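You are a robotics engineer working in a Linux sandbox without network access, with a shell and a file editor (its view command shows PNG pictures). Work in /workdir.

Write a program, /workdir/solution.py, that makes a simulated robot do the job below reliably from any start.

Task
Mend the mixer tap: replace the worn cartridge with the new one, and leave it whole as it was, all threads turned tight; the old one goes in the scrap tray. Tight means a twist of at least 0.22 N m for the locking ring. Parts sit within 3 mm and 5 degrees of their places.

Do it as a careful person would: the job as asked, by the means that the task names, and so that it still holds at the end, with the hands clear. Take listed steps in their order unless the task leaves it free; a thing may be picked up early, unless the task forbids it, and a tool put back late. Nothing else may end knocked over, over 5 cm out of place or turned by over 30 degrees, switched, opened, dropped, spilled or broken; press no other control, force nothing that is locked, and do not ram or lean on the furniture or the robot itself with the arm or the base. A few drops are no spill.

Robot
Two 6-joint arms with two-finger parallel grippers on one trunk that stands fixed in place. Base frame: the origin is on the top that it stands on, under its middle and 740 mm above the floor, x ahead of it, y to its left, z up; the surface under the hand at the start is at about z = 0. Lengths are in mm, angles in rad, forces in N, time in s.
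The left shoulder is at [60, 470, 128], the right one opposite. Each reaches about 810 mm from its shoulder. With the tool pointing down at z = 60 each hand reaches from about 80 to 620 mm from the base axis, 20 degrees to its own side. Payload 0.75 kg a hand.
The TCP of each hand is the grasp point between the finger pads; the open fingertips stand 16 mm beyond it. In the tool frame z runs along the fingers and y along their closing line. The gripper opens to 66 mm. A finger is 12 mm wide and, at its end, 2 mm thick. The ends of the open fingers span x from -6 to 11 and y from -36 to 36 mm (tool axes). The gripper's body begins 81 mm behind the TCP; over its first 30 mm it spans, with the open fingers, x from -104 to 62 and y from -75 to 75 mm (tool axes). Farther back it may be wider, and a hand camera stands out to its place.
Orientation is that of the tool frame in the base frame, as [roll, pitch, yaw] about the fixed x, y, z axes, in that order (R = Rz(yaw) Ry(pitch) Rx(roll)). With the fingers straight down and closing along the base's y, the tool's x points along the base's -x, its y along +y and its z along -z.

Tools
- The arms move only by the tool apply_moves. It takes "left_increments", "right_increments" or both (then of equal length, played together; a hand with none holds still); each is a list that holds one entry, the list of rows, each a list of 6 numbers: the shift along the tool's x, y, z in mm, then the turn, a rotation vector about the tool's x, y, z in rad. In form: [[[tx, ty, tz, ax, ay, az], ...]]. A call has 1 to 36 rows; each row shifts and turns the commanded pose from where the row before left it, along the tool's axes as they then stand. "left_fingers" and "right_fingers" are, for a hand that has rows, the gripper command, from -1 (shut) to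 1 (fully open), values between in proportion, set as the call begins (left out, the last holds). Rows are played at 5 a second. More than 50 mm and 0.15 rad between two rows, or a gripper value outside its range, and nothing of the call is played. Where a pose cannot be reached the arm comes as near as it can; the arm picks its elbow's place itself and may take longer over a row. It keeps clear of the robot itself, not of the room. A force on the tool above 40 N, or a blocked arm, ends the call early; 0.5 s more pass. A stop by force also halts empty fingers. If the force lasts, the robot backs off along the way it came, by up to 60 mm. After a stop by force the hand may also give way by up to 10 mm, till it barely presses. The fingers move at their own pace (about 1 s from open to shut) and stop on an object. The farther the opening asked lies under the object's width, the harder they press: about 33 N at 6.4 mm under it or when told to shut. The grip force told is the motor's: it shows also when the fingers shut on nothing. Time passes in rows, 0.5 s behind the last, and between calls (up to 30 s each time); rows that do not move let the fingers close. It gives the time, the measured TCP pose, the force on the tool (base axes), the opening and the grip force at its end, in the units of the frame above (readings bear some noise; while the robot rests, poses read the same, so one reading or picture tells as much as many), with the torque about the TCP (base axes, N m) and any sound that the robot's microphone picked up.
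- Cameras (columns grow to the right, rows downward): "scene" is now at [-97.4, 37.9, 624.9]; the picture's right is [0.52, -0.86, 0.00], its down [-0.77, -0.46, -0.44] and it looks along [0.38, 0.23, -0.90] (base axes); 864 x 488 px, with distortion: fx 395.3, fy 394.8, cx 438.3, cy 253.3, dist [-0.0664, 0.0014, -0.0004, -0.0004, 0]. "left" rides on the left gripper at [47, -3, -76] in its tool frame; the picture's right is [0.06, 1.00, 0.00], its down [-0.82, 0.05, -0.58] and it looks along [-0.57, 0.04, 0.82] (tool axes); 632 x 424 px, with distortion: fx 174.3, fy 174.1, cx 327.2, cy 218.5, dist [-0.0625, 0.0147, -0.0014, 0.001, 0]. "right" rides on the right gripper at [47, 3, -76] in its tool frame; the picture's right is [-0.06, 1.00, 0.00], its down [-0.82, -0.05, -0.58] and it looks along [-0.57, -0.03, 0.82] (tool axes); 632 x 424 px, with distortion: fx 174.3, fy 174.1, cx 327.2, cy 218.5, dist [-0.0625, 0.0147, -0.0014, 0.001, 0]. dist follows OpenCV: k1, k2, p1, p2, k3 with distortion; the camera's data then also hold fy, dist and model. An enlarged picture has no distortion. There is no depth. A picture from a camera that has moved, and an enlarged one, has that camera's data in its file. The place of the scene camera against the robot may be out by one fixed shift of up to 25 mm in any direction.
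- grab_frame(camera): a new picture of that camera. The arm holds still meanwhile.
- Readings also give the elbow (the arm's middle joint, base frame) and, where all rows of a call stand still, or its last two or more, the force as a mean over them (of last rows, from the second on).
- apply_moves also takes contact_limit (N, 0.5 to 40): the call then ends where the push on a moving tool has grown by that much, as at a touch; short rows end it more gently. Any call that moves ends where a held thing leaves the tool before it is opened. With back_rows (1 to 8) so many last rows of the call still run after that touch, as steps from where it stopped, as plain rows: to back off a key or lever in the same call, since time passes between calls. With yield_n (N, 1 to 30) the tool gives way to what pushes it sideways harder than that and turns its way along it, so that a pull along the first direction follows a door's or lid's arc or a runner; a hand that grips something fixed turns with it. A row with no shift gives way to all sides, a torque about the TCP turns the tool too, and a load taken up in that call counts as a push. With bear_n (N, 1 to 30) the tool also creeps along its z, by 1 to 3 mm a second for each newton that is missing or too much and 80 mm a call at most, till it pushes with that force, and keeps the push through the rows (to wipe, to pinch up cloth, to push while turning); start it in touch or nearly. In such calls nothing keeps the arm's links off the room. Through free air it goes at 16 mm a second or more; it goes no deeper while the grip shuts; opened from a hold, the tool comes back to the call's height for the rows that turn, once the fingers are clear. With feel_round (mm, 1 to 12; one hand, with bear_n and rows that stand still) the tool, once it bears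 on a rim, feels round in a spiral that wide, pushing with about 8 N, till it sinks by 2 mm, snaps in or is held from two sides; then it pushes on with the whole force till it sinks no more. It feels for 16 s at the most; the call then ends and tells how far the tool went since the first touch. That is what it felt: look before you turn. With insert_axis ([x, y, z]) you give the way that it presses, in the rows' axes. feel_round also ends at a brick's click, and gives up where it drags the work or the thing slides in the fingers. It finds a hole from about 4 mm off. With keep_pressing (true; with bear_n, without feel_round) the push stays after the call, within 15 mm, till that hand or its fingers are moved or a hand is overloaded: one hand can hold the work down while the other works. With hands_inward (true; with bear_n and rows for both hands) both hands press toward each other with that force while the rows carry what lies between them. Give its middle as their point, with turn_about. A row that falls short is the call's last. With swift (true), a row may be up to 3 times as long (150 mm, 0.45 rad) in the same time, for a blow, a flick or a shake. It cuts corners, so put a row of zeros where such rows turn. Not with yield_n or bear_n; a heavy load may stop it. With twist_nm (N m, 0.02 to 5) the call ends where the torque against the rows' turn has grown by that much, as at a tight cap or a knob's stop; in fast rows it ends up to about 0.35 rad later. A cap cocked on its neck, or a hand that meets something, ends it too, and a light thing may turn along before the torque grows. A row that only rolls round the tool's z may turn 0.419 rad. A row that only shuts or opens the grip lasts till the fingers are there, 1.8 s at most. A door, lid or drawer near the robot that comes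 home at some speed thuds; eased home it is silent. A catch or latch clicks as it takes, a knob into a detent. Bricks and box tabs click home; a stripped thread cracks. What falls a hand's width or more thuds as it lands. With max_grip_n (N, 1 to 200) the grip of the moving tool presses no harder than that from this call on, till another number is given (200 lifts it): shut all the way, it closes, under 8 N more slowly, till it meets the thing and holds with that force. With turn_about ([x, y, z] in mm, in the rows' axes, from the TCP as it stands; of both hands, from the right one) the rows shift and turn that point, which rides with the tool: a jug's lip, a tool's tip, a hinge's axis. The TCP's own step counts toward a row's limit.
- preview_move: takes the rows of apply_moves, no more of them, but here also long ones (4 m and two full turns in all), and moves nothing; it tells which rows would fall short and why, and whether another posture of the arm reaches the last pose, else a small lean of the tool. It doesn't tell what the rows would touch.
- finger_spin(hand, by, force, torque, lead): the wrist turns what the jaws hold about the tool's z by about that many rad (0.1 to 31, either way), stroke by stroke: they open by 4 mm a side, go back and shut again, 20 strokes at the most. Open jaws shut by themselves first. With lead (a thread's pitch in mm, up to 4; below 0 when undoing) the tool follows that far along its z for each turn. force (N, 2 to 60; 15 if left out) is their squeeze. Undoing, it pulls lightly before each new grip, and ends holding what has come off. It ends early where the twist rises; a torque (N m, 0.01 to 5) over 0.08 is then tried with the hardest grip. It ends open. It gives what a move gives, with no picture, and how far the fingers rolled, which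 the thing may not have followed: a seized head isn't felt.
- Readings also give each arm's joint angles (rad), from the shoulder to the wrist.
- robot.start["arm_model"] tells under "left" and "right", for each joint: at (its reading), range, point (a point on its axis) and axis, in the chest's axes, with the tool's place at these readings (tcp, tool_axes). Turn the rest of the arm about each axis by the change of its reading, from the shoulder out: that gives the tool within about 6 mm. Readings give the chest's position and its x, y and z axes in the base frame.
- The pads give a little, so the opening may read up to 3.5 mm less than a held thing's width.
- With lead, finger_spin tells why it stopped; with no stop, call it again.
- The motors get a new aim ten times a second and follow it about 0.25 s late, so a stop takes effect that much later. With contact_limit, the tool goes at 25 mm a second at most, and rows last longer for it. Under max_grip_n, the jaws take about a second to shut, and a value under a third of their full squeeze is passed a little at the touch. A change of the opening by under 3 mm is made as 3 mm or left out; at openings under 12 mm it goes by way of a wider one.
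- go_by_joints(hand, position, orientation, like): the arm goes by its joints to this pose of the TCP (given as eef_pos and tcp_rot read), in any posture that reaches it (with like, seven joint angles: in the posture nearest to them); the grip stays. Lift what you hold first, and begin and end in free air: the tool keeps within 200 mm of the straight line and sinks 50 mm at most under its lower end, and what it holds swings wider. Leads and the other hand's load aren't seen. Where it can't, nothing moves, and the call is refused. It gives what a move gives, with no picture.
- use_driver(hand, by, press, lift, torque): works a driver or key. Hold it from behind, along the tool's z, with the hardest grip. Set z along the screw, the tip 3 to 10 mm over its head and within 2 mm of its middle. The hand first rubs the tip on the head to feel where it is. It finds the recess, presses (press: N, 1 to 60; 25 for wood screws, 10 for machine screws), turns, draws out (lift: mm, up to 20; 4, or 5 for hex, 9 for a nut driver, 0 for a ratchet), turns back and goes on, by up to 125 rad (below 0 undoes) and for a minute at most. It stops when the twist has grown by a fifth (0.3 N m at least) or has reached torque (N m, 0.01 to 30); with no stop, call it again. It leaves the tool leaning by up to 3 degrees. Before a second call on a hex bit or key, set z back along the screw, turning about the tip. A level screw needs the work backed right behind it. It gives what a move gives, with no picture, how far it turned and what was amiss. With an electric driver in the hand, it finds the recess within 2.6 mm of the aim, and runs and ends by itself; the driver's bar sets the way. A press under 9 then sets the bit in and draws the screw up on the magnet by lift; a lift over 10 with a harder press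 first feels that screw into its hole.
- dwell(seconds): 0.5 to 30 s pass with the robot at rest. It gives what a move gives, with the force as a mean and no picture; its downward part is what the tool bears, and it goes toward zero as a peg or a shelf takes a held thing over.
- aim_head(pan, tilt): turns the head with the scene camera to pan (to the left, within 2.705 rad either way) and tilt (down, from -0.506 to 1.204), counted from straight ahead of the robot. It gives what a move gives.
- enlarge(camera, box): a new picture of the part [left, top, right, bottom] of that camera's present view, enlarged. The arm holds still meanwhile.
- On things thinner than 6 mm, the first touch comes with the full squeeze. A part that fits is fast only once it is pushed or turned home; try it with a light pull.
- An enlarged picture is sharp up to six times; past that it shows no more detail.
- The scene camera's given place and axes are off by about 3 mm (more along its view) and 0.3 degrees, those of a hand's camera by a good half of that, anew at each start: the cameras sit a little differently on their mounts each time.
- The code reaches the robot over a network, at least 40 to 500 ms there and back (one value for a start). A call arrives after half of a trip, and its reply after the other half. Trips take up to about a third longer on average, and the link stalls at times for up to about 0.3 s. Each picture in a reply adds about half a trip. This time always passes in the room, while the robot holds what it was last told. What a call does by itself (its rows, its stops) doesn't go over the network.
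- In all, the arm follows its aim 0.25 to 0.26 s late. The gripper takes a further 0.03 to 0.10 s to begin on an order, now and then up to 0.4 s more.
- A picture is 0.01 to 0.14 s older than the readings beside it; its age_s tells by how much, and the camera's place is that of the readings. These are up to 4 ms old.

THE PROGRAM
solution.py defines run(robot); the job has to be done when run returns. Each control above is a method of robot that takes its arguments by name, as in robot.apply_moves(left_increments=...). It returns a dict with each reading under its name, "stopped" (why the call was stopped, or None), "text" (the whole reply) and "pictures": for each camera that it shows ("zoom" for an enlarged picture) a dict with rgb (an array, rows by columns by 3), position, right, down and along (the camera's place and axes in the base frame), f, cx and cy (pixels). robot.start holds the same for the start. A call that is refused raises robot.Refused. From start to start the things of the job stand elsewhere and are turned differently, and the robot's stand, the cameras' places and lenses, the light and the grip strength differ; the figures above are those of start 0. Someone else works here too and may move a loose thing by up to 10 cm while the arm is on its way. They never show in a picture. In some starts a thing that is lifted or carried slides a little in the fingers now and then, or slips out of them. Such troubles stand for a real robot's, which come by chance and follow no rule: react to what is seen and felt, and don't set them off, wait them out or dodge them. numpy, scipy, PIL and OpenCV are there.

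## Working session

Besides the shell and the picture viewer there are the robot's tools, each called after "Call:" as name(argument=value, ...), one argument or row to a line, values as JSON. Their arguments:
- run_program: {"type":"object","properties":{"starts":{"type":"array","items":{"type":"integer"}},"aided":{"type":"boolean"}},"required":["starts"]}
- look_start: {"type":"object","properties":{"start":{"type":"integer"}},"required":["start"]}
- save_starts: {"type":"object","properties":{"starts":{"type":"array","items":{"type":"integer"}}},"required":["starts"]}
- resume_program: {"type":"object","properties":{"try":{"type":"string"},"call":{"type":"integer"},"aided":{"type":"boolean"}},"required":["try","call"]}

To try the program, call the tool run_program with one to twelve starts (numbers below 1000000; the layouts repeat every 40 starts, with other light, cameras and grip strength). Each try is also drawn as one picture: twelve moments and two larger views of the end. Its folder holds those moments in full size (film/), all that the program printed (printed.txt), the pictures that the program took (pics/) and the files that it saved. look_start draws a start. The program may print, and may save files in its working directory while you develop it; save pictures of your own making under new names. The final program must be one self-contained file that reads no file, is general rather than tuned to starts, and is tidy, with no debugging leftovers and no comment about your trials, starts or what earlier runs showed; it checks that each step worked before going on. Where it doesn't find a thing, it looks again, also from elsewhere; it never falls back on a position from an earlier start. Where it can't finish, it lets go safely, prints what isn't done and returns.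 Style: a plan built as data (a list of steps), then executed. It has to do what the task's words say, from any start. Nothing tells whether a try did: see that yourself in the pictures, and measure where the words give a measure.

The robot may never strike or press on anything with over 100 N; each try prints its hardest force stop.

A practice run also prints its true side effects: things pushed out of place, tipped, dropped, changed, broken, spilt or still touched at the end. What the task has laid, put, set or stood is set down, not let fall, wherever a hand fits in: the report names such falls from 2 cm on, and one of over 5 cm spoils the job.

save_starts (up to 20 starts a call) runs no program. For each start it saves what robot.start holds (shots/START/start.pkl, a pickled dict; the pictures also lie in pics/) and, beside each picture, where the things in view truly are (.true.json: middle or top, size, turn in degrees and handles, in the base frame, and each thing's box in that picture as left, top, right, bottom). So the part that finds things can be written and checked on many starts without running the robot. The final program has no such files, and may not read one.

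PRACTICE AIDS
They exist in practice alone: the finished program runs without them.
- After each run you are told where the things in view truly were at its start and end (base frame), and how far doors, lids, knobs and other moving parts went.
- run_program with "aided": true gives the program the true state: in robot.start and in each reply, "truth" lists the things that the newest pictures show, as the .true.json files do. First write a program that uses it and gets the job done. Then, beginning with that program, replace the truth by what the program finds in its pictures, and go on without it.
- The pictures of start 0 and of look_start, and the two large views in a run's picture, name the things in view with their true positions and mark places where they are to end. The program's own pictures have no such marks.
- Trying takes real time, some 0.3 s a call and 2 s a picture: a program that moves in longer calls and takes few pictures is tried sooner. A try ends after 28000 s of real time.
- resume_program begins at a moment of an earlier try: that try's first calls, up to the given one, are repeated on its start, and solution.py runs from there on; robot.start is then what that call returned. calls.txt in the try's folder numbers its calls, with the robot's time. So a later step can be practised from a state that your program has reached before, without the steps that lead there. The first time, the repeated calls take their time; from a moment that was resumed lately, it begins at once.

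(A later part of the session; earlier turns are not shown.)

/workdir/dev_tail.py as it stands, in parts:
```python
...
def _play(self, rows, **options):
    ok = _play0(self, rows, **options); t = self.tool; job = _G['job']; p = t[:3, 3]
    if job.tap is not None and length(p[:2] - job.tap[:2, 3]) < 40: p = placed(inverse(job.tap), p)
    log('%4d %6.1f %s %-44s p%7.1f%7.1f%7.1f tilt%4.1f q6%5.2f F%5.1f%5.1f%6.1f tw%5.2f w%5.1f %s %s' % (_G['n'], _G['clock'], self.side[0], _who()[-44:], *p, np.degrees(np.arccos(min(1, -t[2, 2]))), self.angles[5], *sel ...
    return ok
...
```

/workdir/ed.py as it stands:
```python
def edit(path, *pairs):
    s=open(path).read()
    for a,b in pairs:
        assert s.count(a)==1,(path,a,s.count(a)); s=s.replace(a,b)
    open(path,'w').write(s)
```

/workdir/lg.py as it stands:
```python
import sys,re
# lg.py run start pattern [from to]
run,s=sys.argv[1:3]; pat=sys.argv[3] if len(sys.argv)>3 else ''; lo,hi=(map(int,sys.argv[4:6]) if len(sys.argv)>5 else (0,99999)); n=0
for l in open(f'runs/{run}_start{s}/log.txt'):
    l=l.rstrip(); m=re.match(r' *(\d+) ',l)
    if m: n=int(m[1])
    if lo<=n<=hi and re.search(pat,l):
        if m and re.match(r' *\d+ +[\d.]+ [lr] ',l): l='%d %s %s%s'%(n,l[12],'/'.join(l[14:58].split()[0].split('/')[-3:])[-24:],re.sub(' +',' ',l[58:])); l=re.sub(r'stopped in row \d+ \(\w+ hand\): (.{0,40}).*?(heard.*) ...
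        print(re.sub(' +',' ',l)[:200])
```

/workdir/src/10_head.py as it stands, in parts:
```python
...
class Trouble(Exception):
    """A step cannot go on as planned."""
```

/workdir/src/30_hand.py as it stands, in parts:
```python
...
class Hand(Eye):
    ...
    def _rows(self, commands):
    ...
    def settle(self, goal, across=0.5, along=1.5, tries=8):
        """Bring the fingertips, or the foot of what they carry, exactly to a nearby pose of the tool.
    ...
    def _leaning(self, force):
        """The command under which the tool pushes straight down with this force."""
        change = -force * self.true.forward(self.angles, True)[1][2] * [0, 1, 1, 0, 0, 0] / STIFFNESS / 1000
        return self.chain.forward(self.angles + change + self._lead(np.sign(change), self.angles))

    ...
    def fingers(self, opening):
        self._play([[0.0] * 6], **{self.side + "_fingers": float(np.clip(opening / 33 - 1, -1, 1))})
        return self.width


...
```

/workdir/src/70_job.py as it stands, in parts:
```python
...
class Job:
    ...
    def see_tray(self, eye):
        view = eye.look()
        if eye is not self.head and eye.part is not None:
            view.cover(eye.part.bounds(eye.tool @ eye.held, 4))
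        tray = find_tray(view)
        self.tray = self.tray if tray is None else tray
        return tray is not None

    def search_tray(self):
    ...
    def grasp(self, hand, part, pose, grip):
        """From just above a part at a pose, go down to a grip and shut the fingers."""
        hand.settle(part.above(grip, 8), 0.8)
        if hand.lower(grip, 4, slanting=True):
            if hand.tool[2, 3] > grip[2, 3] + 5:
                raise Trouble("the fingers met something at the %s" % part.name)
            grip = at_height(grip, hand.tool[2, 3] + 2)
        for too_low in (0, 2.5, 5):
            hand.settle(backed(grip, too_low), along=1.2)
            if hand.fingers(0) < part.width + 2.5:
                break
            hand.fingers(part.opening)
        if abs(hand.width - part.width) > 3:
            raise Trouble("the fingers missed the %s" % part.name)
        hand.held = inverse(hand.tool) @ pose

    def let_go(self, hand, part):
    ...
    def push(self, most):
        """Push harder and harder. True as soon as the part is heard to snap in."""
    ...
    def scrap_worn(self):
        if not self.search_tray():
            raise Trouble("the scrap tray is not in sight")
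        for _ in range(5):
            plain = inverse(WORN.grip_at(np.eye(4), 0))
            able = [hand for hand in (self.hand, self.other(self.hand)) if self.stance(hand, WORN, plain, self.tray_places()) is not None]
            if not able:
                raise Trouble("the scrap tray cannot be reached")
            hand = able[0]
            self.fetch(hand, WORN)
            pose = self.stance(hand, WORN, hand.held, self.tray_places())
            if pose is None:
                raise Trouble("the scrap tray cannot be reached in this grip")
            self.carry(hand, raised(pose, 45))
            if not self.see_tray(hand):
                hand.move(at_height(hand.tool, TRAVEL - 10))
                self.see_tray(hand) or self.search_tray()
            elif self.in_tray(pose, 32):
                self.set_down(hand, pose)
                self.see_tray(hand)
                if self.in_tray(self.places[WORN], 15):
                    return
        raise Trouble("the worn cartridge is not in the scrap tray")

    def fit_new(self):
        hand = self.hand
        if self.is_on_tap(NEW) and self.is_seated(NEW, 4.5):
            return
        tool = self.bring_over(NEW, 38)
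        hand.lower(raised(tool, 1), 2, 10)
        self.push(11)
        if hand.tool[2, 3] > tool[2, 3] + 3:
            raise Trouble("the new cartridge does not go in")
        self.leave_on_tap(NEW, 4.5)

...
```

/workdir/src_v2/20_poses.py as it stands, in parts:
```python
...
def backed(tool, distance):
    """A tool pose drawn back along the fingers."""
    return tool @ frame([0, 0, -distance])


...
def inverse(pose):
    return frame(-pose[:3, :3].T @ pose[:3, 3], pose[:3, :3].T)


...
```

```bash
cd /workdir && for s in 12 13 14 15 16 17 18 19 50 90 41 42; do echo == $s; python3 lg.py 020 $s 'TROUBLE|STOP|stopped|Traceback|check_hold.*none|heard: (?!snap)' | cut -c1-190; done; python3 lg.py 020 42 '' 150 215 | grep -v 'nudge\|picture'| cut -c1-170
```

```text
== 12
42 l ake_off/pull_loose/press p 1.5 0.4 179.8 tilt 0.8 q6 0.01 F 0.3 5.0 -8.7 tw 0.00 w 42.7 heard: pop
 241 TROUBLE fit_new/bring_over/fetch/pick/grasp: the fingers missed the new cartridge
== 13
58 l ake_off/pull_loose/press p -0.4 -0.3 185.2 tilt 1.4 q6-0.27 F 3.0-10.9 -1.8 tw-0.02 w 43.2 heard: pop
174 l take_off/move/follow p 0.6 0.8 196.2 tilt 0.4 q6-0.26 F -1.1 4.8 -2.2 tw-0.03 w 8.3 STOP the held thing left the tool; the comman 
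== 14
50 l ake_off/pull_loose/press p 1.1 0.2 181.3 tilt 0.4 q6-0.00 F -0.2 5.2 -2.2 tw-0.02 w 42.8 heard: pop
== 15
38 l ake_off/pull_loose/press p -0.2 -0.2 180.1 tilt 0.6 q6-0.03 F 0.6 1.2 -7.9 tw 0.01 w 42.8 heard: pop
== 16
58 l ake_off/pull_loose/press p 0.0 0.5 191.8 tilt 1.8 q6-0.27 F -0.8 3.5 -10.1 tw-0.04 w 43.2 heard: pop
== 17
75 l ake_off/pull_loose/press p 0.7 -0.8 184.8 tilt 0.7 q6-0.20 F -0.2 1.5 -9.2 tw 0.01 w 42.9 heard: pop
260 l fit_new/push/press p 0.8 -0.4 173.5 tilt 1.0 q6 1.36 F -0.7 4.6 -3.9 tw-0.00 w 20.7 STOP the force on the tool passed its limit a 
== 18
47 l ake_off/pull_loose/press p -2.8 -0.6 185.7 tilt 0.8 q6-0.52 F 4.6 -8.1 -3.7 tw-0.01 w 43.0 heard: pop
== 19
72 l ake_off/pull_loose/press p -0.9 0.1 188.1 tilt 1.4 q6-0.23 F 2.7 -7.6 -3.3 tw 0.00 w 43.0 heard: pop
441 l fit_lever/push/press p 1.2 0.6 177.6 tilt 1.8 q6-0.22 F 0.7 -4.5 -0.3 tw 0.01 w 43.0 STOP the force on the tool passed its limit a heard: snap
== 50
53 l ake_off/pull_loose/press p -1.1 -0.1 186.9 tilt 1.8 q6-0.35 F -1.7 1.3 -7.6 tw-0.02 w 42.8 heard: pop
== 90
52 l ake_off/pull_loose/press p 0.4 -0.3 183.5 tilt 0.7 q6-0.35 F -1.1 3.1 -8.1 tw 0.00 w 43.0 heard: pop
== 41
46 l ake_off/pull_loose/press p 0.6 0.4 180.3 tilt 0.6 q6-0.30 F -0.5 3.0 -10.5 tw-0.02 w 43.0 heard: pop
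== 42
62 l ake_off/pull_loose/press p -1.1 0.0 189.1 tilt 1.4 q6-0.57 F -0.8 3.3 -8.6 tw-0.01 w 42.8 heard: pop
66 l carry/travel/follow p 18.3 17.8 229.5 tilt 0.2 q6-0.70 F 7.4-14.0 9.5 tw-0.03 w 0.0 STOP the held thing left the tool; the comman 
 66 TROUBLE remove/put_aside/carry/travel: the left arm was stopped on its way (stopped in row 5 (left hand): the held thing left the tool; the commanded pose is now the measured one)
151 l carry/travel/follow p 121.4 212.3 56.6 tilt 1.1 q6 2.42 F 2.0 -1.9 5.7 tw-0.02 w 52.9
 152 MATCH remove/put_aside/carry/check_hold locking ring share 0.89 at [121.4 212.8 33.1] off [-0.1 0.5 -1. ] turn [ 0. -0. -0.] held [-0. 0.3 23.5] (0.6 s)
153 l set_down/move/follow p 121.5 210.3 37.8 tilt 0.8 q6 2.42 F 0.9 -2.4 5.7 tw-0.01 w 52.9
161 l put_aside/set_down/press p 119.9 209.3 23.0 tilt 1.1 q6 2.42 F -2.5 4.2 0.7 tw-0.02 w 52.9
162 l set_down/let_go/fingers p 120.2 209.1 23.1 tilt 1.0 q6 2.42 F -2.2 4.5 0.9 tw 0.03 w 65.8
163 l let_go/move/follow p 120.2 207.1 53.1 tilt 0.8 q6 2.42 F 0.1 0.9 -8.5 tw 0.02 w 65.8
TRAY scene False (array([266.36, 323.68]), 0)
TRAY scene False (array([266.36, 323.68]), 0)
TRAY scene False (array([266.36, 323.68]), 0)
TRAY scene False (array([266.36, 323.68]), 0)
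176 l oose/grip_on_tap/fingers p 120.5 203.7 57.7 tilt 0.4 q6 2.42 F 0.7 -5.6 -1.9 tw 0.03 w 39.9
177 l see_on_tap/travel/follow p -3.9 -0.2 204.5 tilt 0.5 q6-0.58 F 13.9-25.6 9.1 tw-0.00 w 39.9
 178 MATCH scrap_worn/fetch/take_off/pull_loose/grip_on_tap/see_on_tap worn cartridge share 0.73 seat [-0.9 -0.6 1.3] turn [ 0. -0.2 0.1] (0.4 s)
189 l rip_on_tap/grasp/fingers p 0.1 -0.1 173.2 tilt 0.3 q6-0.57 F 5.2 -9.3 1.2 tw-0.02 w 20.6
190 l ake_off/pull_loose/press p -0.2 -0.1 175.5 tilt 0.8 q6-0.57 F -1.3 3.0 -8.3 tw-0.02 w 20.6
191 l ake_off/pull_loose/press p -0.3 0.1 178.6 tilt 1.1 q6-0.57 F 2.7 -2.6 -5.0 tw-0.00 w 20.6
192 l take_off/move/follow p -0.6 -0.8 214.7 tilt 0.3 q6-0.57 F-13.1 23.1 -12.3 tw 0.07 w 20.6
 193 MATCH scrap_worn/fetch/take_off/check_hold worn cartridge share 0.86 at [326.2 14.6 154.9] off [-0.5 -0.3 0.1] turn [ 0.2 -0.6 -0.2] held [-0.3 0. 59.8] (0.8 s)
194 l carry/travel/follow p 263.0 325.9 108.5 tilt 0.7 q6 0.81 F 1.6 -0.5 6.4 tw 0.01 w 20.6
 195 MATCH scrap_worn/carry/check_hold worn cartridge share 0.86 at [264. 326.1 48.8] off [-0. 0. 0.1] turn [-0. 0.2 -0.1] held [-0.3 0. 59.7] (0.7 s)
TRAY left True (array([268.18, 311.02]), 0)
197 l set_down/move/follow p 264.0 325.4 74.7 tilt 0.7 q6 0.81 F 2.2 -0.9 6.9 tw-0.04 w 20.6
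203 l crap_worn/set_down/press p 265.7 322.7 66.6 tilt 1.0 q6 0.82 F -0.7 -1.7 1.9 tw 0.03 w 20.6
204 l set_down/let_go/fingers p 265.7 322.8 66.6 tilt 1.0 q6 0.82 F -0.2 -1.5 0.1 tw 0.04 w 40.5
205 l let_go/move/follow p 265.2 323.5 99.9 tilt 0.7 q6 0.81 F -0.7 -0.6 -8.2 tw 0.04 w 40.5
TRAY left True (array([268.09, 311.34]), 0)
207 l fetch/pick/fingers p 265.9 322.9 100.8 tilt 0.7 q6 0.81 F 0.1 -1.5 -7.9 tw 0.01 w 40.5
208 l search/travel/follow p 190.6 109.5 215.7 tilt 1.1 q6 0.30 F 2.6 -4.1 5.3 tw-0.01 w 40.5
 210 MATCH fit_new/bring_over/fetch/pick/search/spot new cartridge share 0.76 at [192.7 105.3 1.1] off [-0.2 1.6 1.1] turn [ 0.2 0. -0. ] (0.5 s)
211 l pick/travel/follow p 192.1 107.6 213.6 tilt 0.8 q6 0.29 F -4.9 11.1 -7.0 tw-0.01 w 40.5
212 l pick/move/follow p 192.3 105.9 103.2 tilt 0.8 q6 0.30 F 0.7 -3.8 5.9 tw 0.04 w 40.5
 213 MATCH fit_new/bring_over/fetch/pick new cartridge share 0.82 at [193.2 105.9 1.6] off [0.7 0.3 0.4] turn [ 0. -0. 0.2] (0.4 s)
```

```bash
cd /workdir && python3 lg.py 020 42 '' 60 105 | grep -v 'nudge\|picture'| cut -c1-170; echo; python3 lg.py 020 13 '' 170 215 | grep -v 'nudge\|picture'| cut -c1-170; echo; python3 lg.py 020 17 '' 243 265 | cut -c1-170;  python3 lg.py 020 19 '' 425 447 | cut -c1-170; grep -h "passed its limit" runs/020_start1[79]/log.txt | cut -c100-
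```

```text
60 l ake_off/pull_loose/press p -0.6 0.2 178.7 tilt 0.2 q6-0.57 F 10.7-18.7 -4.1 tw 0.07 w 42.8
61 l ake_off/pull_loose/press p -0.7 0.2 178.7 tilt 0.2 q6-0.57 F 4.8 -7.6 -11.4 tw-0.02 w 42.8
62 l ake_off/pull_loose/press p -1.1 0.0 189.1 tilt 1.4 q6-0.57 F -0.8 3.3 -8.6 tw-0.01 w 42.8 heard: pop
63 l take_off/move/follow p 0.1 -0.0 210.6 tilt 0.4 q6-0.57 F-13.1 22.9 -12.6 tw-0.06 w 42.8
 64 MATCH remove/take_off/check_hold lever share 1.00 at [325.4 15.8 186.3] off [-0.4 0. -0.9] turn [ 0.3 0.2 -0. ] held [-0.2 0.2 24.4] (0.3 s)
66 l carry/travel/follow p 18.3 17.8 229.5 tilt 0.2 q6-0.70 F 7.4-14.0 9.5 tw-0.03 w 0.0 STOP the held thing left the tool; the comman 
 66 TROUBLE remove/put_aside/carry/travel: the left arm was stopped on its way (stopped in row 5 (left hand): the held thing left the tool; the commanded pose is now the 
67 l free_hands/fingers p 18.3 17.9 229.3 tilt 0.2 q6-0.70 F 7.3-13.1 8.6 tw-0.03 w 0.0
68 l remove/is_on_tap/fingers p 18.8 18.1 229.7 tilt 0.1 q6-0.70 F -2.0 3.7 -2.5 tw 0.04 w 64.5
69 l is_on_tap/travel/follow p -0.5 -0.8 239.9 tilt 3.1 q6 0.00 F 5.6 -9.5 4.4 tw 0.06 w 64.5
 70 MATCH remove/is_on_tap/see_on_tap lever share 0.00 none (0.0 s)
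71 l see_on_tap/travel/follow p 1.5 0.5 242.1 tilt 2.6 q6-1.00 F 2.4 -5.4 6.1 tw-0.02 w 64.5
 72 MATCH remove/is_on_tap/see_on_tap lever share 0.00 none (0.0 s)
 74 MATCH remove/search/lookouts/spot lever share 0.93 at [ 302.8 -172.8 24.5] off [ 6.8 18.7 24.5] turn [-0.6 0.3 40.6] (0.5 s)
75 l search/travel/follow p 245.1 -16.2 237.0 tilt 0.8 q6 2.84 F 0.8 -2.8 0.0 tw 0.01 w 64.5
 77 MATCH remove/search/spot lever share 0.00 none (0.0 s)
 78 MATCH remove/search/spot lever share 0.00 none (0.0 s)
 79 MATCH remove/search/spot lever share 0.00 none (0.0 s)
80 l search/travel/follow p 245.0 -15.3 239.8 tilt 1.1 q6 1.00 F -2.9 8.9 -5.4 tw 0.03 w 64.5
 82 MATCH remove/search/spot lever share 0.00 none (0.0 s)
 83 MATCH remove/search/spot lever share 0.00 none (0.0 s)
 84 MATCH remove/search/spot lever share 0.00 none (0.0 s)
85 l search/travel/follow p 245.3 -16.7 235.0 tilt 0.6 q6-1.00 F 4.9-12.0 7.1 tw-0.01 w 64.5
 87 MATCH remove/search/spot lever share 0.00 none (0.0 s)
 88 MATCH remove/search/spot lever share 0.00 none (0.0 s)
 89 MATCH remove/search/spot lever share 0.00 none (0.0 s)
90 l search/travel/follow p 18.3 17.5 236.1 tilt 0.8 q6 2.84 F 6.2-12.0 6.0 tw 0.00 w 64.5
 92 MATCH remove/search/spot lever share 0.00 none (0.0 s)
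 93 MATCH remove/search/spot lever share 0.00 none (0.0 s)
 94 MATCH remove/search/spot lever share 0.00 none (0.0 s)
95 l search/travel/follow p 19.1 17.5 238.3 tilt 0.7 q6 1.00 F 8.2-14.1 9.0 tw-0.04 w 64.5
 97 MATCH remove/search/spot lever share 0.93 at [ 321. -171.6 3. ] off [0. 1.8 3. ] turn [ 0. 0.2 129.5] (0.2 s)
98 l crew/grip_on_tap/fingers p 19.2 17.6 238.1 tilt 0.7 q6 1.00 F 6.2-11.9 6.9 tw-0.05 w 64.5
99 l see_on_tap/travel/follow p 0.6 0.3 185.9 tilt 0.6 q6-2.70 F 14.1-24.8 9.1 tw 0.00 w 64.5
 100 MATCH remove/take_off/unscrew/grip_on_tap/see_on_tap locking ring share 0.73 seat [-1.3 0.5 1.2] turn [-0.7 0.6 -0.1] (0.3 s)

170 l rip_on_tap/grasp/fingers p -0.4 0.8 172.6 tilt 0.2 q6-0.26 F -4.4 18.3 -3.0 tw-0.01 w 20.5
171 l ake_off/pull_loose/press p 0.1 0.7 173.9 tilt 0.3 q6-0.26 F -0.9 3.8 -2.3 tw 0.04 w 20.5
172 l ake_off/pull_loose/press p 0.1 0.8 174.8 tilt 0.2 q6-0.26 F -0.7 1.0 -8.0 tw 0.02 w 20.5
173 l ake_off/pull_loose/press p 0.3 0.7 181.8 tilt 0.7 q6-0.26 F 4.8-16.4 1.6 tw-0.03 w 20.5
174 l take_off/move/follow p 0.6 0.8 196.2 tilt 0.4 q6-0.26 F -1.1 4.8 -2.2 tw-0.03 w 8.3 STOP the held thing left the tool; the comman 
175 l take_off/move/follow p 3.0 1.8 220.5 tilt 0.3 q6-0.26 F -6.9 24.3 -11.5 tw-0.07 w 8.3
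 176 MATCH scrap_worn/fetch/take_off/check_hold worn cartridge share 0.84 at [186.4 -24.8 141.1] off [ -4. -0.1 -19.8] turn [-0.1 1. -0.2] held [-3.9 0.8 79.4] (0.6 s)
178 l carry/travel/follow p 295.6 355.5 127.6 tilt 2.0 q6-0.02 F 1.5 0.0 5.9 tw 0.03 w 8.3
 179 MATCH scrap_worn/carry/check_hold worn cartridge share 0.89 at [296.8 352.5 47.6] off [ 0.2 0.7 -0.6] turn [0. 0. 0.2] held [-3.7 0.2 80. ] (0.8 s)
TRAY left True (array([293.59, 349.33]), 110)
181 l set_down/move/follow p 295.8 354.2 94.9 tilt 2.3 q6-0.03 F 1.8 0.0 5.3 tw-0.02 w 8.3
195 l crap_worn/set_down/press p 300.0 353.7 82.3 tilt 1.1 q6-0.00 F 1.2 0.8 -1.7 tw-0.00 w 8.3
196 l set_down/let_go/fingers p 299.9 353.5 82.4 tilt 1.1 q6 0.00 F 1.8 0.1 -1.6 tw 0.01 w 40.3
197 l let_go/move/follow p 301.0 353.9 117.0 tilt 0.8 q6 0.00 F -0.7 0.0 -8.7 tw 0.04 w 40.3
TRAY left True (array([292.92, 350.37]), 110)
199 l fetch/pick/fingers p 301.3 353.7 117.8 tilt 0.6 q6 0.00 F 0.6 -0.8 -7.2 tw 0.01 w 40.3
200 l search/travel/follow p 72.3 248.1 216.3 tilt 2.3 q6-0.01 F 0.8 -1.9 6.0 tw 0.03 w 40.3
 202 MATCH fit_new/bring_over/fetch/pick/search/spot new cartridge share 0.81 at [ 73.6 244.6 -0.4] off [ 0.8 1.2 -0.4] turn [0.4 0. 0. ] (0.4 s)
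203 l pick/travel/follow p 74.1 247.4 213.4 tilt 1.8 q6-0.01 F -0.2 4.0 -4.2 tw 0.01 w 40.3
204 l pick/move/follow p 74.9 243.3 103.3 tilt 1.6 q6-0.02 F -0.2 -1.7 6.6 tw 0.01 w 40.3
 205 MATCH fit_new/bring_over/fetch/pick new cartridge share 0.05 none (0.4 s)
206 l pick/move/follow p 73.8 244.2 212.0 tilt 1.8 q6-0.02 F -1.1 -0.9 -7.1 tw-0.00 w 40.3
207 l fetch/pick/fingers p 73.8 244.4 212.8 tilt 1.9 q6-0.02 F -0.6 -1.0 -7.8 tw-0.00 w 40.3
208 l search/travel/follow p 74.2 245.5 212.7 tilt 1.8 q6-0.02 F -0.5 -8.7 5.6 tw-0.01 w 40.3
 210 MATCH fit_new/bring_over/fetch/pick/search/spot new cartridge share 0.80 at [118.2 268.7 -0.1] off [-0.4 -0.9 -0.1] turn [0. 0. 0.1] (0.4 s)
211 l pick/travel/follow p 118.8 267.1 212.9 tilt 1.4 q6 2.90 F 2.1-10.1 6.1 tw 0.00 w 40.3
212 l pick/move/follow p 121.1 268.3 101.3 tilt 1.3 q6 2.88 F -0.7 -0.9 6.4 tw-0.00 w 40.3
 213 MATCH fit_new/bring_over/fetch/pick new cartridge share 0.84 at [117.1 269.3 -0.7] off [-1.1 0.6 -0.6] turn [-0.3 -0.2 -0.2] (0.4 s)

243 l fit_new/lower/nudge p 0.8 -0.2 188.8 tilt 0.4 q6 1.37 F 1.6 -7.3 6.3 tw-0.00 w 20.7
244 l fit_new/lower/nudge p 0.8 -0.1 185.5 tilt 0.3 q6 1.37 F 2.9 -7.5 7.3 tw 0.06 w 20.7
245 l fit_new/lower/nudge p 0.7 -0.0 183.8 tilt 0.4 q6 1.37 F 2.6 -7.3 6.7 tw 0.02 w 20.7
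246 l fit_new/lower/nudge p 0.6 -0.2 182.3 tilt 0.6 q6 1.37 F 8.0-29.7 4.3 tw-0.06 w 20.7
247 l fit_new/lower/nudge p 0.7 -0.2 182.5 tilt 0.7 q6 1.37 F 2.3 -3.4 3.1 tw 0.05 w 20.7
248 l fit_new/lower/nudge p 0.7 -0.2 180.6 tilt 0.3 q6 1.37 F -2.3 15.6 -6.4 tw 0.04 w 20.7
249 l fit_new/lower/nudge p 0.8 -0.2 180.4 tilt 0.3 q6 1.37 F 6.7-28.9 6.3 tw 0.01 w 20.7
250 l fit_new/lower/nudge p 1.0 -0.2 180.4 tilt 0.7 q6 1.37 F 6.6-29.6 7.3 tw 0.04 w 20.7
251 l fit_new/lower/nudge p 0.6 -0.1 180.0 tilt 0.3 q6 1.37 F -2.9 15.5 -6.0 tw 0.04 w 20.7
252 l fit_new/lower/nudge p 0.5 -0.3 176.0 tilt 0.3 q6 1.37 F 5.0-14.8 8.1 tw 0.05 w 20.7
253 l fit_new/lower/nudge p 0.5 -0.2 175.2 tilt 0.3 q6 1.37 F 7.8-28.5 6.3 tw 0.04 w 20.7
254 l fit_new/lower/nudge p 0.8 -0.1 175.3 tilt 0.6 q6 1.37 F 9.0-29.6 6.3 tw 0.06 w 20.7
255 l fit_new/lower/nudge p 0.8 -0.3 173.8 tilt 0.4 q6 1.37 F -0.5 12.6 -1.8 tw 0.02 w 20.7
256 l fit_new/push/press p 0.9 -0.3 173.8 tilt 0.4 q6 1.37 F 5.9-25.0 21.0 tw 0.01 w 20.7
257 l fit_new/push/press p 1.0 -0.4 173.7 tilt 0.6 q6 1.36 F 5.7-23.4 24.0 tw-0.04 w 20.7
258 l fit_new/push/press p 1.0 -0.4 173.7 tilt 0.6 q6 1.36 F 2.1-14.3 21.4 tw 0.01 w 20.7
259 l fit_new/push/press p 1.0 -0.5 173.8 tilt 0.7 q6 1.36 F 4.7-23.5 26.6 tw-0.02 w 20.7
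260 l fit_new/push/press p 0.8 -0.4 173.5 tilt 1.0 q6 1.36 F -0.7 4.6 -3.9 tw-0.00 w 20.7 STOP the force on the tool passed its limit a 
261 l fit_new/push/press p 1.1 -0.6 173.6 tilt 1.4 q6 1.37 F 5.6-22.9 11.0 tw 0.07 w 20.7
262 l ve_on_tap/let_go/fingers p 1.4 -0.2 173.2 tilt 1.3 q6 1.37 F 3.8-13.8 4.8 tw 0.01 w 39.8
263 l let_go/move/follow p 3.7 1.6 205.3 tilt 1.7 q6 1.37 F -4.5 19.2 -8.0 tw-0.01 w 39.8
 264 picture left fit_new/leave_on_tap/is_seated/see_on_tap
 264 MATCH fit_new/leave_on_tap/is_seated/see_on_tap new cartridge share 0.79 seat [-0.2 -0.5 1.5] turn [0.2 0. 1.2] (0.6 s)
265 l fetch/pick/fingers p 3.4 1.5 205.5 tilt 1.7 q6 1.37 F -4.1 16.0 -5.7 tw-0.02 w 65.5
425 l fit_lever/lower/nudge p 0.5 1.3 203.2 tilt 0.8 q6-0.22 F 7.4-29.1 8.3 tw 0.03 w 43.0
426 l fit_lever/lower/nudge p 0.5 -0.3 201.4 tilt 0.8 q6-0.22 F 6.9-28.4 8.1 tw 0.02 w 43.0
427 l fit_lever/lower/nudge p 1.0 -1.1 198.9 tilt 0.6 q6-0.22 F 6.8-28.7 7.6 tw-0.03 w 43.0
428 l fit_lever/lower/nudge p 1.3 -0.7 199.0 tilt 0.5 q6-0.22 F -2.6 11.6 -4.0 tw-0.03 w 43.0
429 l fit_lever/lower/nudge p 0.4 -0.5 194.6 tilt 0.8 q6-0.22 F 1.5 -2.7 4.3 tw 0.04 w 43.0
430 l fit_lever/lower/nudge p 1.0 1.1 189.3 tilt 0.9 q6-0.22 F 7.3-27.2 7.6 tw 0.03 w 43.0
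431 l fit_lever/lower/nudge p 0.6 0.6 187.9 tilt 0.8 q6-0.22 F 7.0-27.5 7.1 tw-0.02 w 43.0
432 l fit_lever/lower/nudge p 1.3 0.4 185.3 tilt 0.7 q6-0.22 F 6.4-26.9 5.9 tw 0.02 w 43.0
433 l fit_lever/lower/nudge p 1.0 -0.1 184.2 tilt 0.7 q6-0.22 F 5.4-23.3 5.6 tw 0.01 w 43.0
434 l fit_lever/lower/nudge p 0.6 0.0 180.5 tilt 0.6 q6-0.22 F 6.4-26.0 6.9 tw-0.01 w 43.0
435 l fit_lever/push/press p 0.8 0.4 179.0 tilt 0.7 q6-0.22 F 4.4-14.3 18.2 tw 0.02 w 43.0
436 l fit_lever/push/press p 0.7 0.4 179.0 tilt 0.5 q6-0.22 F 6.0-18.9 22.4 tw 0.04 w 43.0
437 l fit_lever/push/press p 1.1 0.6 178.9 tilt 0.7 q6-0.22 F 4.1-17.6 23.1 tw-0.01 w 43.0
438 l fit_lever/push/press p 1.4 0.7 178.9 tilt 1.0 q6-0.22 F 5.3-18.1 25.5 tw 0.03 w 43.0
439 l fit_lever/push/press p 1.6 0.8 178.8 tilt 1.1 q6-0.22 F 3.0-17.1 26.2 tw-0.03 w 43.0
440 l fit_lever/push/press p 1.7 0.9 178.6 tilt 1.4 q6-0.22 F 2.7-16.3 28.6 tw-0.05 w 43.0
441 l fit_lever/push/press p 1.2 0.6 177.6 tilt 1.8 q6-0.22 F 0.7 -4.5 -0.3 tw 0.01 w 43.0 STOP the force on the tool passed its limit a heard: snap
442 l fit_lever/push/press p 1.3 0.4 177.6 tilt 2.0 q6-0.22 F 6.7-25.5 6.9 tw 0.01 w 43.0
443 l ve_on_tap/let_go/fingers p 1.5 1.2 178.2 tilt 2.3 q6-0.22 F 5.4-24.6 6.5 tw-0.05 w 64.0
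444 l let_go/move/follow p 6.1 3.1 234.7 tilt 3.4 q6-0.22 F -5.2 23.7 -12.7 tw-0.01 w 64.0
 445 picture left fit_lever/leave_on_tap/is_seated/see_on_tap
 445 MATCH fit_lever/leave_on_tap/is_seated/see_on_tap lever share 0.93 seat [-0.2 -0.2 0.2] turn [ 0.1 -0.2 0.3] (0.2 s)
447 l withdraw/travel/follow p 295.5 440.8 326.3 tilt 1.9 q6 0.11 F -7.0 -1.0 -9.1 tw-0.01 w 64.0
F -0.7  4.6  -3.9 tw-0.00 w 20.7 stopped in row 1 (left hand): the force on the tool passed its limit at 40 N (the readings are from after the stop); the commanded pose is now the measured one 
F  0.7 -4.5  -0.3 tw 0.01 w 43.0 stopped in row 1 (left hand): the force on the tool passed its limit at 40 N (the readings are from after the stop); the commanded pose is now the measured one heard: snap
```

View /workdir/runs/020_start42/film.png

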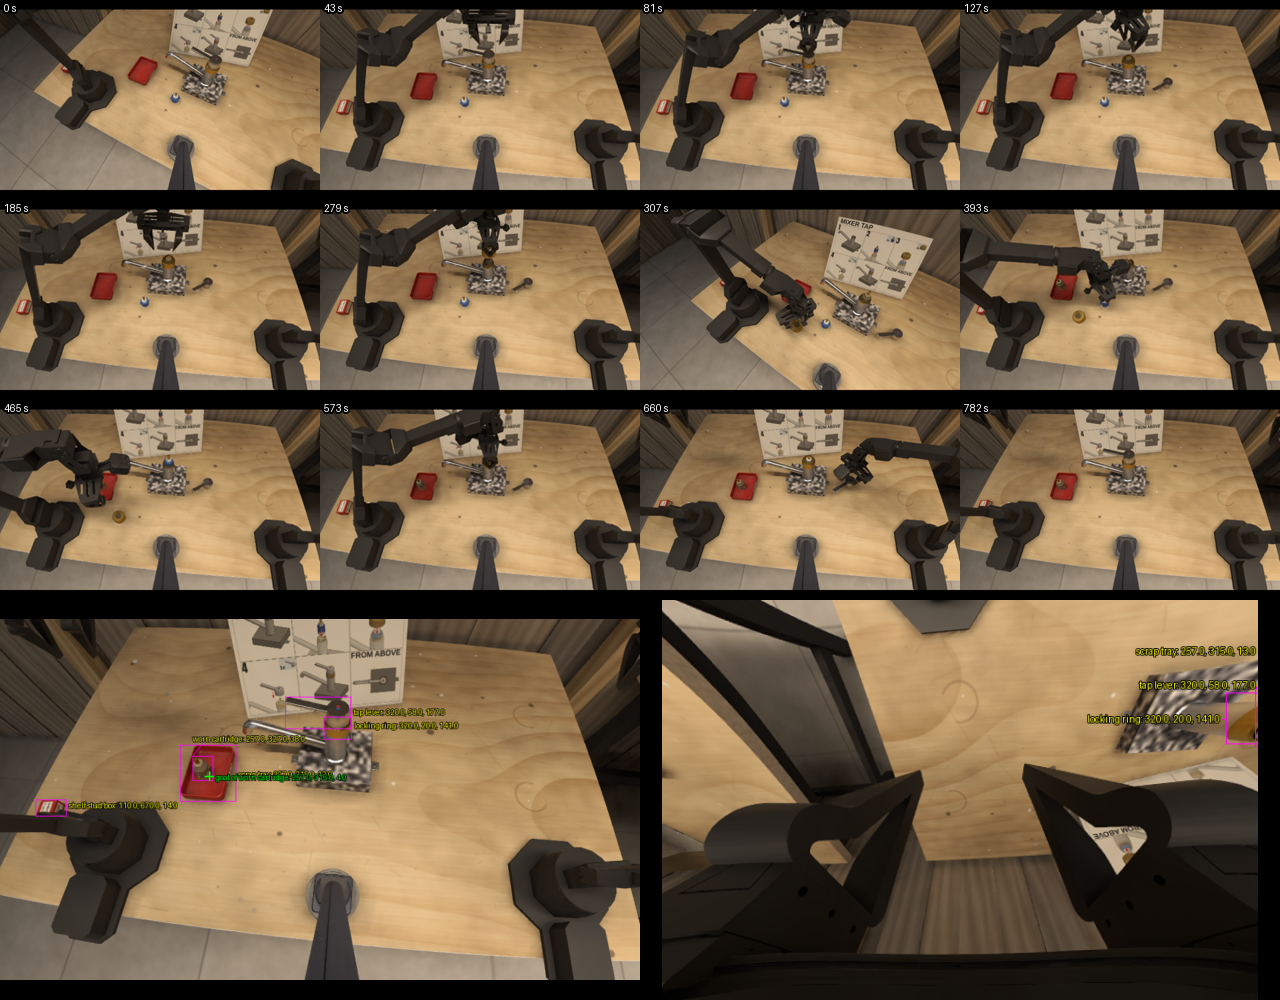

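```bash
cd /workdir && python3 lg.py 020 12 '' 214 275 | grep -v 'picture'| cut -c1-150
```

```text
 215 MATCH fit_new/bring_over/fetch/pick/search/spot new cartridge share 0.74 at [155.7 39.6 0.3] off [-1.1 0.8 0.3] turn [ 0.3 0. -0.2] (0.3 s)
217 l pick/travel/follow p 177.1 42.2 199.1 tilt10.0 q6-1.60 F 3.8-11.2 3.2 tw 0.03 w 40.5
218 l pick/move/follow p 160.6 44.1 92.5 tilt10.0 q6-1.62 F 0.9 -1.7 4.7 tw-0.02 w 40.5
 219 MATCH fit_new/bring_over/fetch/pick new cartridge share 0.80 at [155.2 39.6 0.5] off [ 0.2 -0.4 0.2] turn [0.1 0. 0. ] (0.5 s)
220 l grasp/settle/nudge p 158.6 41.9 87.2 tilt 9.6 q6-1.62 F 4.6-13.8 -0.2 tw-0.03 w 40.5
221 l grasp/settle/nudge p 158.8 41.5 90.1 tilt 9.5 q6-1.61 F 0.3 -2.2 -5.1 tw 0.09 w 40.5
222 l grasp/settle/nudge p 161.3 40.0 93.6 tilt 9.8 q6-1.62 F -1.5 1.1 -7.2 tw 0.01 w 40.5
223 l grasp/settle/nudge p 159.6 42.8 90.3 tilt10.0 q6-1.62 F 0.7 -1.9 3.6 tw-0.05 w 40.5
224 l grasp/settle/nudge p 160.4 40.3 92.1 tilt 9.5 q6-1.62 F -4.0 13.9 -2.8 tw-0.03 w 40.5
225 l grasp/lower/nudge p 158.3 40.7 87.4 tilt 9.6 q6-1.62 F 2.5 -2.5 5.4 tw 0.03 w 40.5
226 l grasp/lower/nudge p 158.0 40.9 82.0 tilt 9.6 q6-1.62 F 0.9 -3.4 4.5 tw 0.03 w 40.5
227 l grasp/lower/nudge p 158.0 40.8 77.7 tilt 9.6 q6-1.61 F 0.9 -2.1 4.8 tw 0.07 w 40.5
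228 l grasp/lower/nudge p 156.3 41.0 72.1 tilt 9.6 q6-1.62 F -0.5 2.1 2.6 tw-0.06 w 40.5
229 l grasp/lower/nudge p 155.7 39.2 68.7 tilt 9.7 q6-1.62 F 0.5 -1.4 4.8 tw 0.04 w 40.5
230 l grasp/lower/nudge p 155.7 39.5 64.9 tilt 9.7 q6-1.62 F 1.8 -1.6 5.9 tw-0.00 w 40.5
231 l grasp/lower/nudge p 155.2 39.5 61.5 tilt 9.6 q6-1.62 F 0.5 -2.1 5.7 tw 0.04 w 40.5
232 l grasp/lower/nudge p 155.3 38.3 59.8 tilt 9.6 q6-1.62 F -3.8 13.6 -1.0 tw 0.02 w 40.5
233 l grasp/settle/nudge p 155.2 38.4 59.8 tilt 9.6 q6-1.62 F -2.5 7.5 0.1 tw 0.01 w 40.5
234 l grasp/settle/nudge p 154.8 40.4 59.7 tilt 9.7 q6-1.62 F -3.5 11.8 -0.9 tw-0.01 w 40.5
235 l grasp/settle/nudge p 156.0 39.5 59.4 tilt 9.4 q6-1.62 F -2.8 13.0 -0.6 tw 0.01 w 40.5
236 l grasp/settle/nudge p 156.0 38.1 58.7 tilt 9.4 q6-1.62 F 4.4-14.7 -0.6 tw 0.02 w 40.5
237 l grasp/settle/nudge p 155.2 39.5 61.7 tilt 9.7 q6-1.63 F 3.8-12.3 -3.8 tw-0.01 w 40.5
238 l grasp/settle/nudge p 155.3 39.0 59.5 tilt 9.8 q6-1.63 F 0.5 -2.8 5.6 tw 0.00 w 40.5
239 l grasp/settle/nudge p 155.2 39.9 58.1 tilt 9.8 q6-1.62 F 0.7 -2.1 3.7 tw-0.01 w 40.5
240 l grasp/settle/nudge p 155.3 39.2 61.2 tilt 9.7 q6-1.62 F 0.8 0.0 -7.8 tw 0.01 w 40.5
241 l pick/grasp/fingers p 154.9 38.4 64.2 tilt 9.7 q6-1.62 F 0.8 -0.9 -3.1 tw-0.02 w 8.6
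 241 TROUBLE fit_new/bring_over/fetch/pick/grasp: the fingers missed the new cartridge
242 l free_hands/press p 154.5 38.5 64.4 tilt 9.8 q6-1.62 F -0.1 0.2 -0.7 tw 0.01 w 8.6
243 l free_hands/fingers p 154.9 38.7 64.4 tilt 9.5 q6-1.62 F 0.9 -1.2 -1.4 tw 0.01 w 28.6
244 l free_hands/move/follow p 176.6 44.8 209.9 tilt 9.7 q6-1.59 F -4.1 9.3 -7.3 tw 0.03 w 28.6
245 l fetch/pick/fingers p 176.9 45.1 210.1 tilt 9.7 q6-1.59 F -1.7 4.7 -3.8 tw-0.03 w 39.6
247 l search/travel/follow p 177.6 46.2 212.2 tilt 9.8 q6-1.60 F 5.7-16.4 4.4 tw 0.00 w 39.6
 249 MATCH fit_new/bring_over/fetch/pick/search/spot new cartridge share 0.72 at [155.6 38.9 0.3] off [0.4 0.7 0.3] turn [-0. 0.1 -0.2] (0.4 s)
251 l pick/travel/follow p 178.1 44.4 211.3 tilt 9.7 q6-1.60 F -0.3 0.3 0.1 tw 0.03 w 39.6
252 l pick/move/follow p 159.9 42.3 101.2 tilt 9.6 q6-1.61 F 0.7 -2.4 4.7 tw 0.02 w 39.6
 253 MATCH fit_new/bring_over/fetch/pick new cartridge share 0.78 at [154.9 38.5 0.8] off [ 0.7 -0.4 0.5] turn [ 0. -0. -0.] (0.4 s)
254 l grasp/settle/nudge p 159.7 41.5 89.9 tilt 9.6 q6-1.62 F 0.9 -2.5 5.2 tw-0.01 w 39.6
255 l grasp/settle/nudge p 159.0 39.7 90.8 tilt 9.6 q6-1.62 F -3.5 13.4 -2.5 tw 0.04 w 39.6
256 l grasp/lower/nudge p 158.7 40.1 86.9 tilt 9.7 q6-1.62 F 1.5 -2.1 4.9 tw 0.00 w 39.6
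257 l grasp/lower/nudge p 157.6 39.2 82.7 tilt 9.4 q6-1.62 F 1.8 -1.5 5.6 tw 0.01 w 39.6
258 l grasp/lower/nudge p 156.4 37.9 78.8 tilt 9.6 q6-1.61 F 0.8 -2.0 4.9 tw-0.01 w 39.6
259 l grasp/lower/nudge p 156.8 39.1 74.3 tilt 9.7 q6-1.62 F -0.4 -2.5 6.0 tw 0.03 w 39.6
260 l grasp/lower/nudge p 156.7 39.5 70.2 tilt 9.7 q6-1.62 F 0.9 -1.1 5.9 tw 0.03 w 39.6
261 l grasp/lower/nudge p 155.5 39.3 65.6 tilt 9.2 q6-1.61 F 1.0 -2.6 4.8 tw 0.01 w 39.6
262 l grasp/lower/nudge p 153.8 38.5 61.8 tilt 9.6 q6-1.62 F 1.6 -0.9 4.9 tw 0.03 w 39.6
263 l grasp/lower/nudge p 153.9 37.7 59.7 tilt 9.7 q6-1.62 F -0.3 -3.7 4.5 tw-0.02 w 39.6
264 l grasp/settle/nudge p 154.2 40.0 58.0 tilt 9.7 q6-1.63 F -2.2 6.0 1.3 tw-0.05 w 39.6
265 l grasp/settle/nudge p 154.3 37.9 60.3 tilt 9.1 q6-1.61 F 0.3 -1.5 -6.7 tw 0.03 w 39.6
266 l grasp/settle/nudge p 154.2 37.2 61.0 tilt 9.3 q6-1.62 F 1.1 -7.0 -4.2 tw 0.01 w 39.6
267 l grasp/settle/nudge p 154.5 37.7 61.3 tilt 9.3 q6-1.62 F -0.7 0.4 -7.2 tw-0.01 w 39.6
268 l grasp/settle/nudge p 156.6 38.3 61.4 tilt 8.8 q6-1.62 F 3.5 -7.4 -3.1 tw-0.00 w 39.6
269 l grasp/settle/nudge p 154.0 37.6 62.5 tilt 9.4 q6-1.62 F 2.6 -7.2 -4.6 tw 0.04 w 39.6
270 l grasp/settle/nudge p 154.6 39.5 59.6 tilt 9.6 q6-1.62 F -0.1 -2.9 4.2 tw 0.01 w 39.6
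271 l grasp/settle/nudge p 155.1 39.3 58.2 tilt 9.6 q6-1.63 F -1.0 1.7 3.4 tw 0.00 w 39.6
272 l pick/grasp/fingers p 155.2 38.8 58.1 tilt 9.6 q6-1.63 F -2.4 5.9 1.7 tw-0.02 w 20.2
273 l pick/move/follow p 156.6 38.1 64.6 tilt 9.7 q6-1.63 F -0.7 0.8 -8.2 tw-0.05 w 20.2
274 l pick/move/follow p 175.7 41.9 173.5 tilt 9.9 q6-1.63 F -0.9 -0.5 -6.7 tw 0.04 w 20.2
 275 MATCH fit_new/bring_over/fetch/pick/check_hold new cartridge share 0.87 at [174.7 41.7 116.5] off [ 0. -0.6 0.3] turn [ 0.3 0.1 -0.2] held [ 8.7 
```

```bash
cd /workdir && python3 - <<'E'
from ed import edit
edit('src/70_job.py',
 ("""        for too_low in (0, 2.5, 5):
            hand.settle(backed(grip, too_low), along=1.2)
            if hand.fingers(0) < part.width + 2.5:
                break
            hand.fingers(part.opening)
        if abs(hand.width - part.width) > 3:
            raise Trouble("the fingers missed the %s" % part.name)
        hand.held = inverse(hand.tool) @ pose
""","""        for _ in range(4):
            hand.settle(grip, 0.8, 1.3)
            excess = hand.fingers(0) - part.width
            if abs(excess) < 2.5:
                hand.held = inverse(hand.tool) @ pose
                return
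            if hand.width < 4:
                break
            hand.fingers(part.opening)
            grip = backed(grip, 2 * np.sign(excess))        # the parts are wider toward the foot
        raise Trouble("the fingers missed the %s" % part.name)
"""),
 ("""        if not self.search_tray():
            raise Trouble("the scrap tray is not in sight")
""","""        if self.tray is None and not self.search_tray():
            raise Trouble("the scrap tray is not in sight")
"""),
 ("""                self.see_tray(hand) or self.search_tray()
""","""                if not self.see_tray(hand):
                    self.search_tray()
"""),
 ("self.push(11)","self.push(7)"))
edit('src/30_hand.py',
 ("""        self._play([[0.0] * 6], **{self.side + "_fingers": float(np.clip(opening / 33 - 1, -1, 1))})
""","""        self._play(self._rows([self._leaning(0)]), **{self.side + "_fingers": float(np.clip(opening / 33 - 1, -1, 1))})
"""))
E
./build.sh dev_tail.py
```

```text
1846 solution.py
```

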